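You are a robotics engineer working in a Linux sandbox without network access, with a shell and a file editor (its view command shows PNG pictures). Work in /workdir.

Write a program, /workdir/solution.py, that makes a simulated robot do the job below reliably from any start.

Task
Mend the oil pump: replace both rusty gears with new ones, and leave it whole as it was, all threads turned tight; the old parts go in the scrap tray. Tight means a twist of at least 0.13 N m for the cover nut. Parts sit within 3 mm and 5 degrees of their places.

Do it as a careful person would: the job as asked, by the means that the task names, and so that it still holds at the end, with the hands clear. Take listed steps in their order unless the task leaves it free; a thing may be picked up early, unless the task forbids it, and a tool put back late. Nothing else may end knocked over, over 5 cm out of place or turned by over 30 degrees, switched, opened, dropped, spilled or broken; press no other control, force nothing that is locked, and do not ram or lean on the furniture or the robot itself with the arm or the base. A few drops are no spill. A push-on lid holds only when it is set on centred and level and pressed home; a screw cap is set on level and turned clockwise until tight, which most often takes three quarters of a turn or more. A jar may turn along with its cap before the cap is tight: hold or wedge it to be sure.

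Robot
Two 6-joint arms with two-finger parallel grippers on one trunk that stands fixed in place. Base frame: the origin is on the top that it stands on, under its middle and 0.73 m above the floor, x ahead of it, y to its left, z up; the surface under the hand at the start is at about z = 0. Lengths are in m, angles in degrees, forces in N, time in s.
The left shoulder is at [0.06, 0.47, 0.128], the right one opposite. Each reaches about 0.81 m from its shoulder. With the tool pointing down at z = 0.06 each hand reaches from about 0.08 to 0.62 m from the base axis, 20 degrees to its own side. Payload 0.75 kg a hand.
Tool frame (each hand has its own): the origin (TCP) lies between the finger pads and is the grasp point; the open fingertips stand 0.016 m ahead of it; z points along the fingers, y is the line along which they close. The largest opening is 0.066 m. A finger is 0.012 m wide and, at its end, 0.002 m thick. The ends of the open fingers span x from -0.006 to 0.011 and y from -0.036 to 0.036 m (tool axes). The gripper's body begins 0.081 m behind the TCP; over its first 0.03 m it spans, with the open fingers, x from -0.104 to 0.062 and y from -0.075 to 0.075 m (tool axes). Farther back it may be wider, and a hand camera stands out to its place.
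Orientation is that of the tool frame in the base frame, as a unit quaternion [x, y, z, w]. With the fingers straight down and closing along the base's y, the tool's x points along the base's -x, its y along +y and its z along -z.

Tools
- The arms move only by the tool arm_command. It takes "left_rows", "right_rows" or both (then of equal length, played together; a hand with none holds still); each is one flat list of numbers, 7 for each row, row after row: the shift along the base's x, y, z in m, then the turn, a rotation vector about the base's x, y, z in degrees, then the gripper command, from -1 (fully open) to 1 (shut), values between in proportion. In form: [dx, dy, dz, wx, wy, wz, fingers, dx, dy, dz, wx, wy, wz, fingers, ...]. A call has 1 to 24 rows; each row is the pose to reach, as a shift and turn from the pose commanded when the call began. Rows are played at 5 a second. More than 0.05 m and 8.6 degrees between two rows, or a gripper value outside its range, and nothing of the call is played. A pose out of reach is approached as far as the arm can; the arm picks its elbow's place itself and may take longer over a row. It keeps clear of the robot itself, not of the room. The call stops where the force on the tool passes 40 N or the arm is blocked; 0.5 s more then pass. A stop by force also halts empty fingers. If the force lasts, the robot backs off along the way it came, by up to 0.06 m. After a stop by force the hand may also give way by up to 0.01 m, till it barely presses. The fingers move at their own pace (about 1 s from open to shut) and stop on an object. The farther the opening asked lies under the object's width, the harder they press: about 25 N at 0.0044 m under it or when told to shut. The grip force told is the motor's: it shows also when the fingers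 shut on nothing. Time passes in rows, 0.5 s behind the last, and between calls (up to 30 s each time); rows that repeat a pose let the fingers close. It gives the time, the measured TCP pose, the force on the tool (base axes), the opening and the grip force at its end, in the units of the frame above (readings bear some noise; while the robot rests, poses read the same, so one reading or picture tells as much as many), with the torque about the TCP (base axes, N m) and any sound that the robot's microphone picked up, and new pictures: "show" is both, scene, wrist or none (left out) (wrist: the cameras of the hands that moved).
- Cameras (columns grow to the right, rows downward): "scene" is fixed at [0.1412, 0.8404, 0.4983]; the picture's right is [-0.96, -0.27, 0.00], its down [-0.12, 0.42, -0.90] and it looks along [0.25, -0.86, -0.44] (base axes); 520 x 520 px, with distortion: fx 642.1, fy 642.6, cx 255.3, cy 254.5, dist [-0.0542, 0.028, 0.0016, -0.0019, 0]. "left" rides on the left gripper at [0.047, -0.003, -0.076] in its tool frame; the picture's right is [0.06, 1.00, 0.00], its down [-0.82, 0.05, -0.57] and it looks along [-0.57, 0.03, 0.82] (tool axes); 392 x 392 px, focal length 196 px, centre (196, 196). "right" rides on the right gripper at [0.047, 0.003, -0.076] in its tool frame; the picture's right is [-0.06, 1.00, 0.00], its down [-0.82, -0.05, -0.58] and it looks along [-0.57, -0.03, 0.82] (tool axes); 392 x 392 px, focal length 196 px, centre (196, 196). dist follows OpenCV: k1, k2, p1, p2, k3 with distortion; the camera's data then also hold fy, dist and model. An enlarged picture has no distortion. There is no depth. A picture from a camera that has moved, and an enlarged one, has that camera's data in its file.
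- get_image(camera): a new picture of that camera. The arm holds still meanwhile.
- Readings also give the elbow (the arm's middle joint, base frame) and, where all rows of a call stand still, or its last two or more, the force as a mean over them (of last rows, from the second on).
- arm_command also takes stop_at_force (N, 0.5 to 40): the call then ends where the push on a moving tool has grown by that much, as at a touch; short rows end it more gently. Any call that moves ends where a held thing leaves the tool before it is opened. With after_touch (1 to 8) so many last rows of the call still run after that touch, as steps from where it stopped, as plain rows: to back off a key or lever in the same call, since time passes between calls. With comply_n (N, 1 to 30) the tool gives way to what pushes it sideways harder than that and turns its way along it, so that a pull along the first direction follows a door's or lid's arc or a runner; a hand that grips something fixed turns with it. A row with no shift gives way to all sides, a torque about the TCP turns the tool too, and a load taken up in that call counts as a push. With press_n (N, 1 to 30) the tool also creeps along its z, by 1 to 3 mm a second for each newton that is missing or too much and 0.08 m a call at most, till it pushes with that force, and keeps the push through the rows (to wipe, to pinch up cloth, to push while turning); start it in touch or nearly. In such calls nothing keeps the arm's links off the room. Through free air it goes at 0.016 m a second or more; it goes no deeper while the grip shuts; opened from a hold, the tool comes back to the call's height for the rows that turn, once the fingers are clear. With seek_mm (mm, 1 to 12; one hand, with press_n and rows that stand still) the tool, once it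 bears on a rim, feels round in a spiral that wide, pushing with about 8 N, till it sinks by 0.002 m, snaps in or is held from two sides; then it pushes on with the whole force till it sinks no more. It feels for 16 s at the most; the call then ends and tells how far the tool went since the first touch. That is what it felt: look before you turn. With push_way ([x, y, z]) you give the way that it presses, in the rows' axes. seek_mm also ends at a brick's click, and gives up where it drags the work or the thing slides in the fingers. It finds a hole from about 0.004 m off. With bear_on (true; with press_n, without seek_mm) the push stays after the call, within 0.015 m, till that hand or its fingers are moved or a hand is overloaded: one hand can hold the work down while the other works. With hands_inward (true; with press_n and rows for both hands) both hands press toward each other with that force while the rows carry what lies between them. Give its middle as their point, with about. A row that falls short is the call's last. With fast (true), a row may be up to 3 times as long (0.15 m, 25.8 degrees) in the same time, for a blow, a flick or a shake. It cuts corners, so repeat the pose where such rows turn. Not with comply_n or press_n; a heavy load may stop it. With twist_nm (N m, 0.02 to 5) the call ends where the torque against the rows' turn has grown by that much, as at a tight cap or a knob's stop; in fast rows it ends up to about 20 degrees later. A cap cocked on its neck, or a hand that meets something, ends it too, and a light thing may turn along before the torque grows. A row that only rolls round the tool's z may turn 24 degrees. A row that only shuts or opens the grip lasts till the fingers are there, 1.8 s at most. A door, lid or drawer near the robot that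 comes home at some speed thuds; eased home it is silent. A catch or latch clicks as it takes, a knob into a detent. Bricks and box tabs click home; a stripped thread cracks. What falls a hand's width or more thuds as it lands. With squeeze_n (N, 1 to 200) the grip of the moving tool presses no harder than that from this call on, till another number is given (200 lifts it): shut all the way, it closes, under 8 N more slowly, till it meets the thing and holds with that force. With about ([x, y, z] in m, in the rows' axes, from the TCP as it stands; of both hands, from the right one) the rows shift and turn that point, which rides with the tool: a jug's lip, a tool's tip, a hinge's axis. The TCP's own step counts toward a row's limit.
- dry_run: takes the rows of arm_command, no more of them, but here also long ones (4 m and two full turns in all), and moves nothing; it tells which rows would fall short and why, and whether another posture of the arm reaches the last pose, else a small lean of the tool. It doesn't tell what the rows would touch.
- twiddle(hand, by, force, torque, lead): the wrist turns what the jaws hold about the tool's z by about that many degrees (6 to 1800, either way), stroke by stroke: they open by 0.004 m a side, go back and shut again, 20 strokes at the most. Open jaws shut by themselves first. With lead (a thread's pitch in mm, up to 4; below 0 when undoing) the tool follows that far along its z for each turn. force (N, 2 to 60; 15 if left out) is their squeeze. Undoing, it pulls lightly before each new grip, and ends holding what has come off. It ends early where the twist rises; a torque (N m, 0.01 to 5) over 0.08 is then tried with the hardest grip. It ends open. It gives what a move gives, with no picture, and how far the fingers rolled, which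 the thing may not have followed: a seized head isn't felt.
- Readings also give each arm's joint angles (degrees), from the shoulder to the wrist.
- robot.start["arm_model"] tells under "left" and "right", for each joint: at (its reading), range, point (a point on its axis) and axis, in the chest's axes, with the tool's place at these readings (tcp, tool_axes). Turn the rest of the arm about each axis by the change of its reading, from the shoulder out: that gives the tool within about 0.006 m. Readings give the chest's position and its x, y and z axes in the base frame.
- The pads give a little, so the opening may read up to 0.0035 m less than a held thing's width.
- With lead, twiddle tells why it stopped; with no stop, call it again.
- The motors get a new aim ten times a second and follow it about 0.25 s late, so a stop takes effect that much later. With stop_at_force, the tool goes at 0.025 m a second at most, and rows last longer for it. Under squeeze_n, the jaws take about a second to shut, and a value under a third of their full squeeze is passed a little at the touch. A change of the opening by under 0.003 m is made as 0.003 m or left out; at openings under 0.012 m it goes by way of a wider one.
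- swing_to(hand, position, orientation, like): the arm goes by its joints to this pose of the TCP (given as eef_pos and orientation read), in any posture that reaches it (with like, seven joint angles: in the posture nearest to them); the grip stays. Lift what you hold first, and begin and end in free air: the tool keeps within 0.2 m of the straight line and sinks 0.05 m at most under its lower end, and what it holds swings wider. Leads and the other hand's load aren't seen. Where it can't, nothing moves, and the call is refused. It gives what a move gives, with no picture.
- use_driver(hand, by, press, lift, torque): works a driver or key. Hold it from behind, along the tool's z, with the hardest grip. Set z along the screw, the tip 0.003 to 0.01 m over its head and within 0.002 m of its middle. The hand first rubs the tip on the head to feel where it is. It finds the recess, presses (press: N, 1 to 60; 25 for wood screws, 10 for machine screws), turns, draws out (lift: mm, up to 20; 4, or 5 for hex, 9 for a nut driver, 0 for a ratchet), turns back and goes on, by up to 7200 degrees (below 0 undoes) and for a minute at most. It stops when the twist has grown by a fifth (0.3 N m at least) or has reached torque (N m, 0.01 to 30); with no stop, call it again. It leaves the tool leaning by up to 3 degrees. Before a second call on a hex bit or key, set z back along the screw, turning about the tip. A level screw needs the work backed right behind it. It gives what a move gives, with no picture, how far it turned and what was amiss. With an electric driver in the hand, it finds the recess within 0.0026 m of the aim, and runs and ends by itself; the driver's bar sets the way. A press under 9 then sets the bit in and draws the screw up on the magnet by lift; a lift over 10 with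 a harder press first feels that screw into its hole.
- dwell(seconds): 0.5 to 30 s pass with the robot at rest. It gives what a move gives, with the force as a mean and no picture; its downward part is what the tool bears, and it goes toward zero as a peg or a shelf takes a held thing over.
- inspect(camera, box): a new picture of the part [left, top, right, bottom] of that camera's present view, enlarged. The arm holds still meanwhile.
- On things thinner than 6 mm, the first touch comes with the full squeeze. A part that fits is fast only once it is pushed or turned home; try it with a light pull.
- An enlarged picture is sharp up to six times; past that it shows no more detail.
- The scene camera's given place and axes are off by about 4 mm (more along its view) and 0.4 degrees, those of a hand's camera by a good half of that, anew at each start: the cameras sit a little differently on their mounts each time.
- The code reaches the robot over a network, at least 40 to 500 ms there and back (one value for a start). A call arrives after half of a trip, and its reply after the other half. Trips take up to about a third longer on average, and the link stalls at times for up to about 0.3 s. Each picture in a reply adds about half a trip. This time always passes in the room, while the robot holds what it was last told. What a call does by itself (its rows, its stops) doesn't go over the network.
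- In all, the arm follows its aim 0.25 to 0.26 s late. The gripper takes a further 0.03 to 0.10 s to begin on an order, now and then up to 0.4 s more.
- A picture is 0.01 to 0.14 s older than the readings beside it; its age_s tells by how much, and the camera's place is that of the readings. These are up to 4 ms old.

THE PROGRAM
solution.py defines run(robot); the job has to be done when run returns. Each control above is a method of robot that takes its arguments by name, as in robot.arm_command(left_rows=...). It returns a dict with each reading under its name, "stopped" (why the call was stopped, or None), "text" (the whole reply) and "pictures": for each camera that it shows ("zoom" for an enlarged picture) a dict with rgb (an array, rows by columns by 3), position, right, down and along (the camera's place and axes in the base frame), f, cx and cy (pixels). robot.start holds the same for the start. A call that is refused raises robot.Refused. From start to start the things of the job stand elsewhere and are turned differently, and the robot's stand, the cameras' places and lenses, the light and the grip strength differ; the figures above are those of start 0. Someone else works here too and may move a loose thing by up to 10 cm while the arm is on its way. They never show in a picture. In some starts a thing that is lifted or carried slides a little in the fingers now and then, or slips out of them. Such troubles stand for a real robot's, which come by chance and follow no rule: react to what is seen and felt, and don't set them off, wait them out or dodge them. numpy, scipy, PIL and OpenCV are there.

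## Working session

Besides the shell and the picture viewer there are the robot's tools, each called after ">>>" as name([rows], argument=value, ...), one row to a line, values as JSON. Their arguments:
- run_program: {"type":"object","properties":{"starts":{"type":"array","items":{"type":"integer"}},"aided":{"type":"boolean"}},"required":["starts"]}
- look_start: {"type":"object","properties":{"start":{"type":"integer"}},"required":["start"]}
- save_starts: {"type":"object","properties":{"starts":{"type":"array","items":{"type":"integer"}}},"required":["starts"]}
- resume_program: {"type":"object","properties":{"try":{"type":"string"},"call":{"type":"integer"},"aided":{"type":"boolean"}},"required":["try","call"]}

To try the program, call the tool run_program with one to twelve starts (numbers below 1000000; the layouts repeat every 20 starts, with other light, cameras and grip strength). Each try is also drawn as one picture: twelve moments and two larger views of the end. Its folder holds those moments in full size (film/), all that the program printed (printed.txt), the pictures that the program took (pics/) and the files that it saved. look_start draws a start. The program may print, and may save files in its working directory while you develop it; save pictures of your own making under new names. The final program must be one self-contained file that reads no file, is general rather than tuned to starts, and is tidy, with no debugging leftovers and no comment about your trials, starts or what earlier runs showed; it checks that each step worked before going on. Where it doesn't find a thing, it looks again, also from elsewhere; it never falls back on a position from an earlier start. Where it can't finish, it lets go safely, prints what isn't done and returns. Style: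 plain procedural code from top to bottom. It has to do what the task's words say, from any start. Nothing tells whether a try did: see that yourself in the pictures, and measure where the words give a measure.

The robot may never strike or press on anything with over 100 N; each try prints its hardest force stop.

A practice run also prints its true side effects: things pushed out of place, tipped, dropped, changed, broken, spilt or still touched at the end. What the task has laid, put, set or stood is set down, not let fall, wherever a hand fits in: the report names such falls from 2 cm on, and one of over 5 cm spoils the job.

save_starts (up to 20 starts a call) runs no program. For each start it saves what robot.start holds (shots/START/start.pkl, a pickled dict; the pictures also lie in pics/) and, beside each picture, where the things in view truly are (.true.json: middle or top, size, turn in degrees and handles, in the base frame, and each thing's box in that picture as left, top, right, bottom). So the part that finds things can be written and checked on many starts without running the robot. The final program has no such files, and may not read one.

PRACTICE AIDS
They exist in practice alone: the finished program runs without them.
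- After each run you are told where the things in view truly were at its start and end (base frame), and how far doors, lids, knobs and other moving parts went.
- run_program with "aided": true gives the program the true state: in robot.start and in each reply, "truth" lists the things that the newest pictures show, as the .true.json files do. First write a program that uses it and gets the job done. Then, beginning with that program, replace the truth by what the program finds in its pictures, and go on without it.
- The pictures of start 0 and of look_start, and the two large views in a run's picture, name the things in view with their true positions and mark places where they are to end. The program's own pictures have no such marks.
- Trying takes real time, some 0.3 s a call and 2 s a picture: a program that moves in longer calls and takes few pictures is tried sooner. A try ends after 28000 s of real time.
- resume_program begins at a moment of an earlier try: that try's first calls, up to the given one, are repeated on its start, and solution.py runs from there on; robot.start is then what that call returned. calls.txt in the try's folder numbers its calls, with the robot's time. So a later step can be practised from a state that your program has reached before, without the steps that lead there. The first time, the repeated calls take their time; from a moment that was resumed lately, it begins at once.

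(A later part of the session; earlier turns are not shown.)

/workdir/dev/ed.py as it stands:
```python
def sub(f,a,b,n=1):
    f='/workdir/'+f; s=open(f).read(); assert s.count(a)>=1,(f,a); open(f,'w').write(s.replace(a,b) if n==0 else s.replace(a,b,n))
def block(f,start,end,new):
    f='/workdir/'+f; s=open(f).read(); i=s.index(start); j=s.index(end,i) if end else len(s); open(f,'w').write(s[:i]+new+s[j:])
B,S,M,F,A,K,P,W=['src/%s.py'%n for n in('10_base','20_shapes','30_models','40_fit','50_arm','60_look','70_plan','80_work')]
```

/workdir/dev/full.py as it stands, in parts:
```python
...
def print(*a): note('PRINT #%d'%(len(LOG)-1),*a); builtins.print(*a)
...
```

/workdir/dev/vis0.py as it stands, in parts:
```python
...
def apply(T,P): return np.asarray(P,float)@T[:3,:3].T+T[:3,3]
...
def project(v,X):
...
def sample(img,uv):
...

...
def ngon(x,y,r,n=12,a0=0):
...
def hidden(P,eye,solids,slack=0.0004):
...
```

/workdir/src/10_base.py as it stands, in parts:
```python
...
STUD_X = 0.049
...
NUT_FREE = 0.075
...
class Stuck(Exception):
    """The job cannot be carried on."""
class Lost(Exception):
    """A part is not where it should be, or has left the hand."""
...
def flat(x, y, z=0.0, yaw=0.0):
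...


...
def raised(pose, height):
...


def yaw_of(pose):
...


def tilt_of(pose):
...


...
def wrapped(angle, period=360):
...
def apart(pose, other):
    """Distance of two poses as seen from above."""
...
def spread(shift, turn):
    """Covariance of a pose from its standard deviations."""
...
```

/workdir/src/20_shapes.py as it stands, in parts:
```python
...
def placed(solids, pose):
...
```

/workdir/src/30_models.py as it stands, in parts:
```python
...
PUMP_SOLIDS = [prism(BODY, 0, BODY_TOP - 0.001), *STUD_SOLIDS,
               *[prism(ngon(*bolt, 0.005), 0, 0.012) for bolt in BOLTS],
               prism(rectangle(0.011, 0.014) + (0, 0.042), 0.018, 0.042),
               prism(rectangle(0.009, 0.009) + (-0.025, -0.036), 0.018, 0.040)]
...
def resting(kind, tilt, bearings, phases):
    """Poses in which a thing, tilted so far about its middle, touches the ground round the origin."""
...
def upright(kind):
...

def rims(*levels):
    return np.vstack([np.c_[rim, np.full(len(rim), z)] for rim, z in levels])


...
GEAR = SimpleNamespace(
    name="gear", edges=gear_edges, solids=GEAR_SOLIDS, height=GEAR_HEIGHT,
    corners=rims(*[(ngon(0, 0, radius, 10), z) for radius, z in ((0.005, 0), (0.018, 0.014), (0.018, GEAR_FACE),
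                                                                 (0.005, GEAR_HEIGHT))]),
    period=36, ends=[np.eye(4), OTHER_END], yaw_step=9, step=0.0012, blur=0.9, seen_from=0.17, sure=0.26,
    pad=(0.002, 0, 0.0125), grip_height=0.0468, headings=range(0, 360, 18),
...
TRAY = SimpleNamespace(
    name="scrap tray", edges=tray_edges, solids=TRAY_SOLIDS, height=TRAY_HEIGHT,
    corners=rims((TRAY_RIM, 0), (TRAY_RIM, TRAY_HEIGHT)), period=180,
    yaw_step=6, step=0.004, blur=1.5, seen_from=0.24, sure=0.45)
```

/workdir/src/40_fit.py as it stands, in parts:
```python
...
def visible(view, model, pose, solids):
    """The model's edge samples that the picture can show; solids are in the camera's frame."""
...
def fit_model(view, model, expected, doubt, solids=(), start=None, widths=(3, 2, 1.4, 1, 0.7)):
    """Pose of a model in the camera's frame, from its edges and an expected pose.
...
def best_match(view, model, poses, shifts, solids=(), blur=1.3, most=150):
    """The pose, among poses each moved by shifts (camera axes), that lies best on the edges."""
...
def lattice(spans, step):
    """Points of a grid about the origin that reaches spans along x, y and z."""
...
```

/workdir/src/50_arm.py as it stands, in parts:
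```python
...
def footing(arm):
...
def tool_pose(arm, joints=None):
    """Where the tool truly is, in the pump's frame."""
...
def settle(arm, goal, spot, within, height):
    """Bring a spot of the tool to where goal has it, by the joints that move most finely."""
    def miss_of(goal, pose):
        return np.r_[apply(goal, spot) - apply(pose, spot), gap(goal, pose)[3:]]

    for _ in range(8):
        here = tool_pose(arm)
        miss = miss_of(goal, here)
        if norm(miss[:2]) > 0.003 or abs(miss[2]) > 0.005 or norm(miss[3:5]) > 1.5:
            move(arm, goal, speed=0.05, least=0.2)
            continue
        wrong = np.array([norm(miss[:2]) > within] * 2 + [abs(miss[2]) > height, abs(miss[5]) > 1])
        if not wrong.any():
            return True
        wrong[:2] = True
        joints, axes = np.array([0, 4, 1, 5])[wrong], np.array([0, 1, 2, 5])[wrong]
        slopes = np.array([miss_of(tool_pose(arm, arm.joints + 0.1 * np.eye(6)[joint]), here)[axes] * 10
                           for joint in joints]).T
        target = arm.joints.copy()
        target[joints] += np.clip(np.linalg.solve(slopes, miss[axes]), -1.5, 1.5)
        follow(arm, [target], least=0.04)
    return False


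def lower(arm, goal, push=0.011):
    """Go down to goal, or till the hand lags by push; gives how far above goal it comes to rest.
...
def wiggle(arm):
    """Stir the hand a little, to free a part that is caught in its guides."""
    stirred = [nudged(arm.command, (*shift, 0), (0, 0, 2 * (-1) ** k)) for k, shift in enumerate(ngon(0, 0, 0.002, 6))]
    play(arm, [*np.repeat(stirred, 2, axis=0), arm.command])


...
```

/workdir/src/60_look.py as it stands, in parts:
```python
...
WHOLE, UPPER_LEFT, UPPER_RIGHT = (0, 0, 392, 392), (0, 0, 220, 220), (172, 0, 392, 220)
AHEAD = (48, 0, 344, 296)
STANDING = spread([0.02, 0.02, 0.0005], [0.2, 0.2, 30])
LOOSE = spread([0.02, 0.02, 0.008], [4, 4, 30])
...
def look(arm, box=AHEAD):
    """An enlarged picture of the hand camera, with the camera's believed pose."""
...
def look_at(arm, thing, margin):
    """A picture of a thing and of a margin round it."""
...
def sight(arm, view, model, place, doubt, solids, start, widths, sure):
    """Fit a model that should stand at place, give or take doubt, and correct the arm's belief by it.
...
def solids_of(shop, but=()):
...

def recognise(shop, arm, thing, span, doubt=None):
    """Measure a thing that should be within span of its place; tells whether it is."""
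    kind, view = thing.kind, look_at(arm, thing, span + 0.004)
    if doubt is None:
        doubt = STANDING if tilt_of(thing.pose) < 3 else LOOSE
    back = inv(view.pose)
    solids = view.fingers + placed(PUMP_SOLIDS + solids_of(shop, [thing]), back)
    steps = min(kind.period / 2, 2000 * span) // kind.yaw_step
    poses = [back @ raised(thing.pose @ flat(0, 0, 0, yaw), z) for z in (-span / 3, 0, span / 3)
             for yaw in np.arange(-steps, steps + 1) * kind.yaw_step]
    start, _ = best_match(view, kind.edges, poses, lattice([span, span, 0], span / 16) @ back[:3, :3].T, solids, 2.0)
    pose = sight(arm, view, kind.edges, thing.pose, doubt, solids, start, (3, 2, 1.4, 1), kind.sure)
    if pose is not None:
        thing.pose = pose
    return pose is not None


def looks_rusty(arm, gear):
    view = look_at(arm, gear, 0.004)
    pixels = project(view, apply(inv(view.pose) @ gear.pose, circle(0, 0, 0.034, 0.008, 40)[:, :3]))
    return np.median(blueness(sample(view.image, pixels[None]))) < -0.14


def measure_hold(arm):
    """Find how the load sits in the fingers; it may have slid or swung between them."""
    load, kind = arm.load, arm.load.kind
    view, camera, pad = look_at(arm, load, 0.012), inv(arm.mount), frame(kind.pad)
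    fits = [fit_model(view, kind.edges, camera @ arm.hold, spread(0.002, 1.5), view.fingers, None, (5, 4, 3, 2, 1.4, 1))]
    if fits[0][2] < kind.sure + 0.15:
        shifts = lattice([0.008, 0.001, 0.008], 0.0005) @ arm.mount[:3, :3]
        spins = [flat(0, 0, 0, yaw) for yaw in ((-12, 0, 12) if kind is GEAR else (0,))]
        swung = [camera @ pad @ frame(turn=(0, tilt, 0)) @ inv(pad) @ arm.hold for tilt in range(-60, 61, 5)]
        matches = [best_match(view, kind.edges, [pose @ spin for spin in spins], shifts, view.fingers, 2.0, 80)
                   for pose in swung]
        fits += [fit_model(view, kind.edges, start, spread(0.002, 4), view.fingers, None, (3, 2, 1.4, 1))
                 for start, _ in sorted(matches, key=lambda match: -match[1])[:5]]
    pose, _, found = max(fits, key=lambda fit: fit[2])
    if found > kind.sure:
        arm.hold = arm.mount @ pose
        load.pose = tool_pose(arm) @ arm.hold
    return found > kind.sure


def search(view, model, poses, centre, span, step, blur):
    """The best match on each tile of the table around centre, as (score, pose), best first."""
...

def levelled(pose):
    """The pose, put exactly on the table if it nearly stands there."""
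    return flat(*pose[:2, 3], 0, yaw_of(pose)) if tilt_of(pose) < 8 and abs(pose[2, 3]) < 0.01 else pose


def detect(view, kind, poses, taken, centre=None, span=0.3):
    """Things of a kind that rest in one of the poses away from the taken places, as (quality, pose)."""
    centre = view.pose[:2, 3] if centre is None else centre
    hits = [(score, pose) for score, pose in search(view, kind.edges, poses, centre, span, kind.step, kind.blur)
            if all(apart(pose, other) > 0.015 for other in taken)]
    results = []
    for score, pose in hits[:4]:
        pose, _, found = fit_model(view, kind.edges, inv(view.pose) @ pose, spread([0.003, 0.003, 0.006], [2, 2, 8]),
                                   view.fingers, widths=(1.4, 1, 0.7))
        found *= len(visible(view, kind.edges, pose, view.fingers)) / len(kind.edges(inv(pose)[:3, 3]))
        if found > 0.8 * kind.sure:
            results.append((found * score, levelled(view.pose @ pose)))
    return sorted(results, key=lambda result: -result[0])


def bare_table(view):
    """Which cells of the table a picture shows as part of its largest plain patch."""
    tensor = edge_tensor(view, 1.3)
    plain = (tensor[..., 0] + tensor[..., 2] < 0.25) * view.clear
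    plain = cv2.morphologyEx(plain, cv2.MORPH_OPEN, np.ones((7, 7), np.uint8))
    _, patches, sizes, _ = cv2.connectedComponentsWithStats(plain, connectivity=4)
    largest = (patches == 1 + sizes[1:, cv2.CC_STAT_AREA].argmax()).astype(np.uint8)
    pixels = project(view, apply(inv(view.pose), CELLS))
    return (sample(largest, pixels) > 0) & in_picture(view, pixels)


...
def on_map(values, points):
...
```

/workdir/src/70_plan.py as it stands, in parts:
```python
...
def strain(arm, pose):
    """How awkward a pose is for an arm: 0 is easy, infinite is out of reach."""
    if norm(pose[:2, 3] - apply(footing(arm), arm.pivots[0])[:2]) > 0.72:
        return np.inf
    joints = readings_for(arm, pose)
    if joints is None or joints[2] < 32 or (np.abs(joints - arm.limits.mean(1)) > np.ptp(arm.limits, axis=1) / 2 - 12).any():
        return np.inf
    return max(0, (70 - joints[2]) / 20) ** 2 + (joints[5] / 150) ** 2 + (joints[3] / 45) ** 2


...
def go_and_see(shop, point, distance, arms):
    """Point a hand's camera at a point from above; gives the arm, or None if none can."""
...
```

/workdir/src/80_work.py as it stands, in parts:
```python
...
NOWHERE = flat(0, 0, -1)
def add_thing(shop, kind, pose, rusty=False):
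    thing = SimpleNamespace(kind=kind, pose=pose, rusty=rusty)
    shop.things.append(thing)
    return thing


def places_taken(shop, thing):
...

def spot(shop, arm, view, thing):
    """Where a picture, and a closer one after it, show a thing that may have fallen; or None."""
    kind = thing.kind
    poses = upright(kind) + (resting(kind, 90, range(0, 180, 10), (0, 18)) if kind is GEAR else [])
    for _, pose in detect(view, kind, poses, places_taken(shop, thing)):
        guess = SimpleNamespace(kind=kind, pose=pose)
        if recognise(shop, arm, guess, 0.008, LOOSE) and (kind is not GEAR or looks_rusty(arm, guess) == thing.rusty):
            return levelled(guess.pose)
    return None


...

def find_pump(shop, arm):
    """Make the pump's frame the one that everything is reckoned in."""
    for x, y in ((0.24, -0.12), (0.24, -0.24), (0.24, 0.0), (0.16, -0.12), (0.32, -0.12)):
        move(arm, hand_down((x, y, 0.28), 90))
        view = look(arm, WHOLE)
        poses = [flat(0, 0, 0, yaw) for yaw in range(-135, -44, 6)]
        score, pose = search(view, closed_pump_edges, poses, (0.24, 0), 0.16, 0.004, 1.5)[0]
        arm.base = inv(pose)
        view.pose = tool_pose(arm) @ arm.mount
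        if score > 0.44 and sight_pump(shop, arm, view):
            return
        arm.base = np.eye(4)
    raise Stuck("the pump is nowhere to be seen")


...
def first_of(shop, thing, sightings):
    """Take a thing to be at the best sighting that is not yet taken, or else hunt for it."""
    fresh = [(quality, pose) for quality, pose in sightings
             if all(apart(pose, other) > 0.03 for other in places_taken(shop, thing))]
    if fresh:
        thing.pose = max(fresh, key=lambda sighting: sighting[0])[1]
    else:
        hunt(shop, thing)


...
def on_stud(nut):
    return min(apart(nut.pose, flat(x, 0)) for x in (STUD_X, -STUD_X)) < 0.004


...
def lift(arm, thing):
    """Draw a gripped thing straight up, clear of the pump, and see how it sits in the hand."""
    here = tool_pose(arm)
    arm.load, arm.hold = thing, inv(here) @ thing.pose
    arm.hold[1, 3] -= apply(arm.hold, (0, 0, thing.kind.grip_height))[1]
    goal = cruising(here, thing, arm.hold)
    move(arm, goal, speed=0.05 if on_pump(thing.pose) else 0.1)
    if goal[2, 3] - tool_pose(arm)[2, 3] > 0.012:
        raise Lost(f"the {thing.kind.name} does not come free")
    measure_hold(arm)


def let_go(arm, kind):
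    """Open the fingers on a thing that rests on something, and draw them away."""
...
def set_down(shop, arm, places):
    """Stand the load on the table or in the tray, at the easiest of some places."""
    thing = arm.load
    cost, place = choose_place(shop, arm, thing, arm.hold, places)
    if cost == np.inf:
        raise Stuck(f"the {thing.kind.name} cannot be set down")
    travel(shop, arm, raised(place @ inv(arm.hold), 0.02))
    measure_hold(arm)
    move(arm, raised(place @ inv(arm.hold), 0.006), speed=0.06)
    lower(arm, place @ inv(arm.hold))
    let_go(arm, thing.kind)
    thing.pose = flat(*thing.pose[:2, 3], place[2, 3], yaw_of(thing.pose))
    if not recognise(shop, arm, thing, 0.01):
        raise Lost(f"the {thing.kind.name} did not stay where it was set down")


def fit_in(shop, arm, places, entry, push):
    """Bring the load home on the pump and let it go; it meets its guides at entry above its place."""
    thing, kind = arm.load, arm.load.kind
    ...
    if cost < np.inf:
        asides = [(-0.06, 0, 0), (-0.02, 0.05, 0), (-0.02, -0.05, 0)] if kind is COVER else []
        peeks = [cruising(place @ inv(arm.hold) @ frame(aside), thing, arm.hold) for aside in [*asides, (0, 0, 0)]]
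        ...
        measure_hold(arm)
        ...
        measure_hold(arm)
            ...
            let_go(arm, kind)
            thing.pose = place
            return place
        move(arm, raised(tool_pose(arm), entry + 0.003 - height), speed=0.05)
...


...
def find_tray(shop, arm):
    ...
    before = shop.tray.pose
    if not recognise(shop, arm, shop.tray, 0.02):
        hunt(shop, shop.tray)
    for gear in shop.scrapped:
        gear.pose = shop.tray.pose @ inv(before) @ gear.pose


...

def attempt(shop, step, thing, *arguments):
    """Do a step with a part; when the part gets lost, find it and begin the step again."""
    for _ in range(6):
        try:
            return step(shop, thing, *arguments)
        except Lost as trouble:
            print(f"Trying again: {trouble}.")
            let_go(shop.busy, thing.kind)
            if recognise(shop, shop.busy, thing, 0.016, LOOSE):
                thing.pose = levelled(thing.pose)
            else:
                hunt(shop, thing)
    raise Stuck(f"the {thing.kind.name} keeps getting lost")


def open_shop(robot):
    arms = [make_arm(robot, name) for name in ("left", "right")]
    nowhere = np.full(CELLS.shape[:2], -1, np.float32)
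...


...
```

```bash
cd /workdir; mkdir -p old/src3; cp src/*.py old/src3/; python3 - <<'E'
import sys; sys.path.insert(0,'dev')
from ed import *
sub(M,'''def rims(*levels):''','''def lying(kind):
    """The poses in which a thing can rest on level ground."""
    return upright(kind) + (resting(kind, 90, range(0, 180, 10), (0, 18)) if kind is GEAR else [])


def tumbled(kind, top):
    """The poses in which a thing can come to rest on others, at heights up to top."""
    phases = np.arange(0, kind.period, 1.4 * kind.yaw_step)
    leaning = [pose for tilt, step in ((18, 60), (40, 30), (65, 15))
               for pose in resting(kind, tilt, range(0, 360, step), phases)]
    return [raised(pose, height) for height in np.arange(0, top, 0.016) for pose in lying(kind) + leaning]


def rims(*levels):''')
block(K,"def recognise(","def looks_rusty",'''def recognise(shop, arm, thing, span, doubt=None):
    """Measure a thing that should be within span of its place; tells whether it is."""
    kind, view = thing.kind, look_at(arm, thing, span + 0.004)
    doubt, back = thing.doubt if doubt is None else doubt, inv(view.pose)
    solids = view.fingers + placed(PUMP_SOLIDS + solids_of(shop, [thing]), back)
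    steps = min(kind.period / 2, 120 * span / np.abs(kind.corners[:, :2]).max()) // kind.yaw_step
    poses = [back @ raised(thing.pose @ flat(0, 0, 0, yaw), z) for z in (-span / 3, 0, span / 3)
             for yaw in np.arange(-steps, steps + 1) * kind.yaw_step]
    start, _ = best_match(view, kind.edges, poses, lattice([span, span, 0], span / 16) @ back[:3, :3].T, solids, 2.0)
    pose = sight(arm, view, kind.edges, thing.pose, doubt, solids, start, (3, 2, 1.4, 1), kind.sure)
    if pose is not None:
        thing.pose = pose
    return pose is not None


''')
sub(K,"range(-60, 61, 5)","range(-90, 91, 5)")
block(K,"def levelled(","def bare_table",'''def levelled(pose):
    return flat(*pose[:2, 3], 0, yaw_of(pose))


def detect(view, kind, poses, taken, centre=None, span=0.3, solids=(), slack=1):
    """Things of a kind that are near one of the poses, away from the taken places, as (quality, pose)."""
    centre = view.pose[:2, 3] if centre is None else centre
    hits = [(score, pose) for score, pose in search(view, kind.edges, poses, centre, span, kind.step, kind.blur)
            if all(apart(pose, other) > 0.015 for other in taken)]
    doubt, solids = slack ** 2 * spread([0.003, 0.003, 0.006], [2, 2, 8]), placed(solids, inv(view.pose))
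    results = []
    for score, pose in hits[:4]:
        pose, _, found = fit_model(view, kind.edges, inv(view.pose) @ pose, doubt, view.fingers + solids,
                                   widths=(2,) * (slack - 1) + (1.4, 1, 0.7))
        found *= len(visible(view, kind.edges, pose, view.fingers)) / len(kind.edges(inv(pose)[:3, 3]))
        if found > 0.8 * kind.sure:
            results.append((found * score, view.pose @ pose))
    return sorted(results, key=lambda result: -result[0])


''')
sub(W,"thing = SimpleNamespace(kind=kind, pose=pose, rusty=rusty)","thing = SimpleNamespace(kind=kind, pose=pose, doubt=STANDING, rusty=rusty)")
block(W,"def spot(","def find_pump",'''def confirm(shop, arm, thing, pose):
    """Whether a closer picture shows the thing near a pose, and not its twin or a drawing of it."""
    before, thing.pose = thing.pose, pose
    if recognise(shop, arm, thing, 0.008, LOOSE):
        corners = apply(thing.pose, thing.kind.corners)
        if (corners[:, 2].min() > -0.009 and on_map(shop.tall, corners).min() < 0.02
                and all(apart(thing.pose, other) > 0.015 for other in places_taken(shop, thing))
                and (thing.kind is not GEAR or looks_rusty(arm, thing) == thing.rusty)):
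            return True
    thing.pose = before
    return False


def spot(shop, arm, view, thing, last):
    """Find a thing in a picture: anywhere on the table, or on top of others near its last place."""
    kind, taken = thing.kind, places_taken(shop, thing)
    sightings = detect(view, kind, lying(kind), taken)
    if kind is not TRAY and apart(view.pose, last) < 0.14:
        poses = tumbled(kind, 0.085 if norm(last[:2, 3]) < 0.12 else 0.03)
        sightings += detect(view, kind, poses, taken, last[:2, 3], 0.04, PUMP_SOLIDS + solids_of(shop, [thing]), 4)
    return any(confirm(shop, arm, thing, pose) for _, pose in sorted(sightings, key=lambda sighting: -sighting[0]))


def hunt(shop, thing):
    """Look for a thing from place after place, beginning where it was last known to be."""
    kind, last = thing.kind, thing.pose
    arms = [shop.busy] if shop.busy.load else shop.arms
    thing.pose = last if kind is TRAY else NOWHERE
    points = apply(footing(shop.busy), lattice([0.24, 0.44, 0], 0.04) + (0.25, 0, 0))
    points = points[np.argsort(norm(points[:, :2] - last[:2, 3], axis=1) + 0.15 * (points[:, 0] * last[0, 3] < 0))]
    points = np.vstack([last[:3, 3] * [1, 1, 0], points[on_map(shop.tall, points) < 0]])
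    for distance in (kind.seen_from, 0.8 * kind.seen_from):
        unseen = np.ones(len(points), bool)
        for index, point in enumerate(points):
            height = kind.height + 0.04 * (norm(point) < 0.08)
            arm = unseen[index] and go_and_see(shop, point + (0, 0, height), distance, arms)
            if not arm:
                continue
            view = look(arm, WHOLE if kind is TRAY else AHEAD)
            if spot(shop, arm, view, thing, last):
                return
            rims = apply(inv(view.pose), points[:, None] + kind.corners[::3])
            shown = (sample(view.clear, project(view, rims)) > 0).all(1) & (rims[..., 2].max(1) < 0.15 + 1.3 * distance)
            unseen &= ~shown | hidden(points + (0, 0, 0.01), view.pose[:3, 3], PUMP_SOLIDS)
    raise Stuck(f"the {kind.name} is nowhere to be seen")


''')
sub(W,'''        thing.pose = max(fresh, key=lambda sighting: sighting[0])[1]
    else:
        hunt(shop, thing)
''','''        thing.pose = levelled(max(fresh, key=lambda sighting: sighting[0])[1])
    else:
        thing.doubt = LOOSE
        hunt(shop, thing)
''')
sub(W,'''    if not recognise(shop, arm, shop.tray, 0.02):
        hunt(shop, shop.tray)
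''','''    if not recognise(shop, arm, shop.tray, 0.02):
        hunt(shop, shop.tray)
    turn = wrapped(yaw_of(shop.tray.pose) - yaw_of(before), TRAY.period)
    shop.tray.pose = flat(*shop.tray.pose[:2, 3], 0, yaw_of(before) + turn)
''')
sub(W,'''    kind = thing.kind
    settle(arm, thing.pose @ inv(hold), kind.pad, 0.0012, 0.0012)
    set_fingers''','''    kind = thing.kind
    if not any(settle(arm, thing.pose @ inv(hold), kind.pad, within, within) for within in (0.0012, 0.002, 0.003)):
        raise Lost(f"the fingers do not get to the {kind.name}")
    set_fingers''')
sub(W,'''    if goal[2, 3] - tool_pose(arm)[2, 3] > 0.012:
        raise Lost(f"the {thing.kind.name} does not come free")
    measure_hold(arm)
''','''    if goal[2, 3] - tool_pose(arm)[2, 3] > 0.012 or not measure_hold(arm):
        lower(arm, here)
        raise Lost(f"the {thing.kind.name} does not come up as it should")
''')
sub(W,'''    thing.pose = flat(*thing.pose[:2, 3], place[2, 3], yaw_of(thing.pose))
''','''    thing.pose, thing.doubt = flat(*thing.pose[:2, 3], place[2, 3], yaw_of(thing.pose)), STANDING
''')
sub(W,'''            thing.pose = place
            return place''','''            thing.pose, thing.doubt = place, STANDING
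            return place''')
sub(W,'''    return min(apart(nut.pose, flat(x, 0)) for x in (STUD_X, -STUD_X)) < 0.004
''','''    x, y, z = nut.pose[:3, 3]
    return np.hypot(abs(x) - STUD_X, y) < 0.003 and z < NUT_FREE + 0.0025 and tilt_of(nut.pose) < 6
''')
block(W,"def attempt(","def open_shop",'''def attempt(shop, step, thing, *arguments):
    """Do a step with a part; when the part gets lost, find it and begin the step again."""
    for _ in range(8):
        first = thing.pose
        try:
            return step(shop, thing, *arguments)
        except Lost as trouble:
            print(f"Trying again: {trouble}.")
            let_go(shop.busy, thing.kind)
            thing.doubt = LOOSE
            near = [pose for pose in (thing.pose, first) if apart(pose, tool_pose(shop.busy)) < 0.06]
            if not any(confirm(shop, shop.busy, thing, pose) for pose in near):
                hunt(shop, thing)
    raise Stuck(f"the {thing.kind.name} keeps getting lost")


''')
sub(A,"joints, axes = np.array([0, 4, 1, 5])[wrong]","outward = 4 if abs(wrapped(arm.joints[3], 180)) < 45 else 2\n        joints, axes = np.array([0, outward, 1, 5])[wrong]")
sub(A,"ngon(0, 0, 0.002, 6)","ngon(0, 0, 0.0015, 6)")
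sub(P,"    return max(0, (70 - joints[2]) / 20) ** 2 + (joints[5] / 150) ** 2 + (joints[3] / 45) ** 2","    return norm([max(0, 70 - joints[2]) / 20, joints[3] / 45, max(0, 30 - abs(joints[4])) / 12, joints[5] / 150]) ** 2")
sub(W,"asides = [(-0.06, 0, 0), (-0.02, 0.05, 0), (-0.02, -0.05, 0)] if","asides = [(-0.02, 0.05, 0), (-0.02, -0.05, 0)] if")
E
grep -n "yaw_of(last)" src/*.py
```

```text
(no output)
```

```bash
cd /workdir && ls && wc -l src/*.py && cat dev/mk.sh && cat dev/full.py && cat dev/dbg.py
```

```text
dev
old
pics
runs
shots
solution.py
src
start0
tmp
  140 src/10_base.py
   91 src/20_shapes.py
  176 src/30_models.py
  144 src/40_fit.py
  269 src/50_arm.py
  180 src/60_look.py
  152 src/70_plan.py
  460 src/80_work.py
 1612 total
#!/bin/bash
cd /workdir; cat src/*.py dev/dbg.py "$@" > solution.py; python3 -c "import ast;ast.parse(open('solution.py').read())"; date
import time as _time
_P=None; _FOUND=[0]; SHOP=None; VIEWS={}
def _ps(p): return '(%.1f %.1f %.1f y%.1f t%.1f)'%(*(p[:3,3]*1000),yaw_of(p),tilt_of(p))
def _truth(thing):
    r=next((l[2] for l in LOG[::-1] if l[0]=='inspect'),{})
    if _P is None or 'truth' not in r: return ''
    name={'nut':'cover nut','cover':'pump cover','scrap tray':'scrap tray'}.get(thing.kind.name) or ('rusty gear' if getattr(thing,'rusty',0) else 'bright gear')
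    c=apply(thing.pose,(0,0,thing.kind.height/2)); T=[(apply(inv(_P),t['centre'])-c,t) for t in things(r,name) if 'centre' in t]
    if not T: return 'TRUTH none'
    d,t=min(T,key=lambda x:norm(x[0])); return 'ERR %s y%.0f tilt %s'%((-d*1000).round(1),wrapped(yaw_of(thing.pose)-t['yaw']+yaw_of(_P),thing.kind.period),t.get('tilt'))
def _wrap(name,after=None,before=None):
    f=globals()[name]
    def g(*a,**k):
        b=before(*a,**k) if before else None; t0=_time.process_time()
        r=f(*a,**k)
        if after:
            s=after(r,b,*a,**k); dt=_time.process_time()-t0
            if s is not None: note('#%d t%.0f'%(len(LOG)-1,SPY.t),name,s,'cpu %.1f'%dt if dt>1.5 else '')
        return r
    globals()[name]=g
def _fm(r,b,*a,**k): _FOUND[0]=round(float(r[2]),2)
def _lk(r,b,*a,**k): pass
def _os(r,b,*a):
    global SHOP; SHOP=r
def _hand(a): T=tool_pose(a); return '%s (%.1f %.1f %.1f) h%.0f lean%.0f q%s'%(a.name[0],*(T[:3,3]*1000),wrapped(heading_of(T)),180-tilt_of(T),a.joints.round().astype(int).tolist())
def _rd(a): r=next(l[2] for l in LOG[::-1] if a.name+'_moment' in l[2]); return 'w%.1f F%s M%s'%(a.width*1000,r[a.name+'_contact_force'],r[a.name+'_moment'])
_wrap('fit_model',_fm); _wrap('look',_lk); _wrap('open_shop',_os)
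_wrap('calibrate_mount',lambda r,b,a,v:'%s %s %s'%(r,_FOUND[0],mm(a.mount[:3,3]-a.told_mount[:3,3])))
_wrap('sight_pump',lambda r,b,s,a,v:'%s %s moved %s'%(r,_FOUND[0],mm(gap(tool_pose(a),b)).round(1)),lambda s,a,v:tool_pose(a))
_wrap('recognise',lambda r,b,s,a,t,*x:'%s %s %s %s %s'%(t.kind.name,r,_FOUND[0],_ps(t.pose),_truth(t)))
_wrap('measure_hold',lambda r,b,a:'%s %s change %s %s %s'%(r,_FOUND[0],mm(gap(a.hold,b)).round(1),_ps(a.load.pose),_truth(a.load)),lambda a:a.hold)
_wrap('detect',lambda r,b,v,k,*t:' '.join('%s %.2f %s'%(k.name,q,_ps(p)) for q,p in r) or None)
_wrap('choose_grip',lambda r,b,s,t,p:'%s slant %.0f'%(r[0].name,slant_of(t.pose@inv(r[1]))))
_wrap('fly',lambda r,b,s,a,g,*x:'%s miss %s calls %d'%(_hand(a),mm(gap(g,tool_pose(a))).round(1),len(LOG)-b),lambda *a:len(LOG))
_wrap('settle',lambda r,b,a,g,*x,**k:'%s calls %d miss %s'%(r,len(LOG)-b,mm(gap(g,tool_pose(a))).round(1)),lambda *a,**k:len(LOG))
_wrap('lower',lambda r,b,a,g,*x:'above %.1f calls %d miss %s %s'%(r*1000,len(LOG)-b,mm(gap(g,tool_pose(a))).round(1),_rd(a)),lambda *a:len(LOG))
_wrap('stroke',lambda r,b,a,n,ang,**k:'%.0f z%.1f %s %s'%(ang,n.pose[2,3]*1000,_hand(a),_rd(a)))
_wrap('take_hold',lambda r,b,*a:_hand(r)+' '+_rd(r))
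_wrap('lift',lambda r,b,a,t:_hand(a)+' '+_rd(a))
_wrap('first_of',lambda r,b,s,t,x:t.kind.name+_ps(t.pose))
_wrap('hunt',lambda r,b,s,t:t.kind.name+_ps(t.pose)+_truth(t))

_wrap('attempt',lambda r,b,s,st,t,*x:'DONE',lambda s,st,t,*x:note('=====',len(LOG)-1,st.__name__,t.kind.name))
_gu=give_up
def give_up(shop):
    import traceback; note('GIVE UP',traceback.format_exc()[-900:]); _gu(shop)
import builtins
def print(*a): note('PRINT #%d'%(len(LOG)-1),*a); builtins.print(*a)
def experiment(robot):
    global _P
    if 'truth' in robot.start:
        cv=things(robot.start,'pump cover')[0]; _P=flat(*cv['centre'][:2],0,cv['yaw'])
        note('TRUE',[(t['name'],mm(apply(inv(_P),t['centre'])).round().tolist()) for t in robot.start['truth'] if t['name'] in('bright gear','scrap tray')])
    _run(robot); print('t',SPY.t,'calls',len(LOG))

# ================= development only
import pickle as _pk
np.set_printoptions(precision=2, suppress=True, linewidth=200)
LOG=[]; _TXT=[]; RESUME=None; SPY=None
def note(*a):
    _TXT.append(' '.join(str(x) for x in a))
def mm(t): return (np.asarray(t)*([1000]*3+[1]*3)[:len(t)]).round(2)
def _close(a,b):
    try: return all(a[k]==b[k] or np.allclose(a[k],b[k],atol=2e-3) for k in a) and set(a)==set(b)
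    except Exception: return False
class Spy:
    def __init__(s,robot):
        global SPY; SPY=s
        s.r=robot; s.start=robot.start; s.Refused=robot.Refused; s.t=0; s.old=[]; s.warned=False
        if RESUME:
            s.old=_pk.load(open('/workdir/runs/%s/log.pkl'%RESUME[0],'rb'))[:RESUME[1]+1]; s.start=s.old[0][2]
        LOG.append(('start',{},s.start))
    def __getattr__(s,name):
        def f(**kw):
            if len(LOG)<len(s.old):
                n0,kw0,r=s.old[len(LOG)]
                if n0!=name: raise RuntimeError('replay differs at %d: %s vs %s'%(len(LOG),name,n0))
                if not s.warned and not _close(kw,kw0): s.warned=True; note('REPLAY ARGS DIFFER from',len(LOG)); print('replay args differ from',len(LOG))
                kw=kw0
                if len(LOG)==len(s.old)-1: note('======= LIVE')
            else: r=getattr(s.r,name)(**kw)
            LOG.append((name,kw,r)); s.t=r.get('time_s',s.t)
            if r.get('stopped'): note('#',len(LOG)-1,'STOPPED',r['stopped'])
            for l in r['text'].split('\n'):
                if ':' in l and (l.split(':')[0] in r) and ('_' in l.split(':')[0] or l.startswith(('chest','left joints','right joints'))): continue
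                if name!='inspect' and l.strip() and 'stops so far' not in l: note('#',len(LOG)-1,name,l)
            return r
        return f
def dump():
    _pk.dump(LOG,open('log.pkl','wb')); open('notes.txt','w').write('\n'.join(_TXT)+'\n')
def things(r,name): return [t for t in r['truth'] if t['name']==name]
_run=run
def run(robot):
    import traceback
    try: experiment(Spy(robot))
    except Exception: note(traceback.format_exc()); print(traceback.format_exc()[-600:])
    dump()
```

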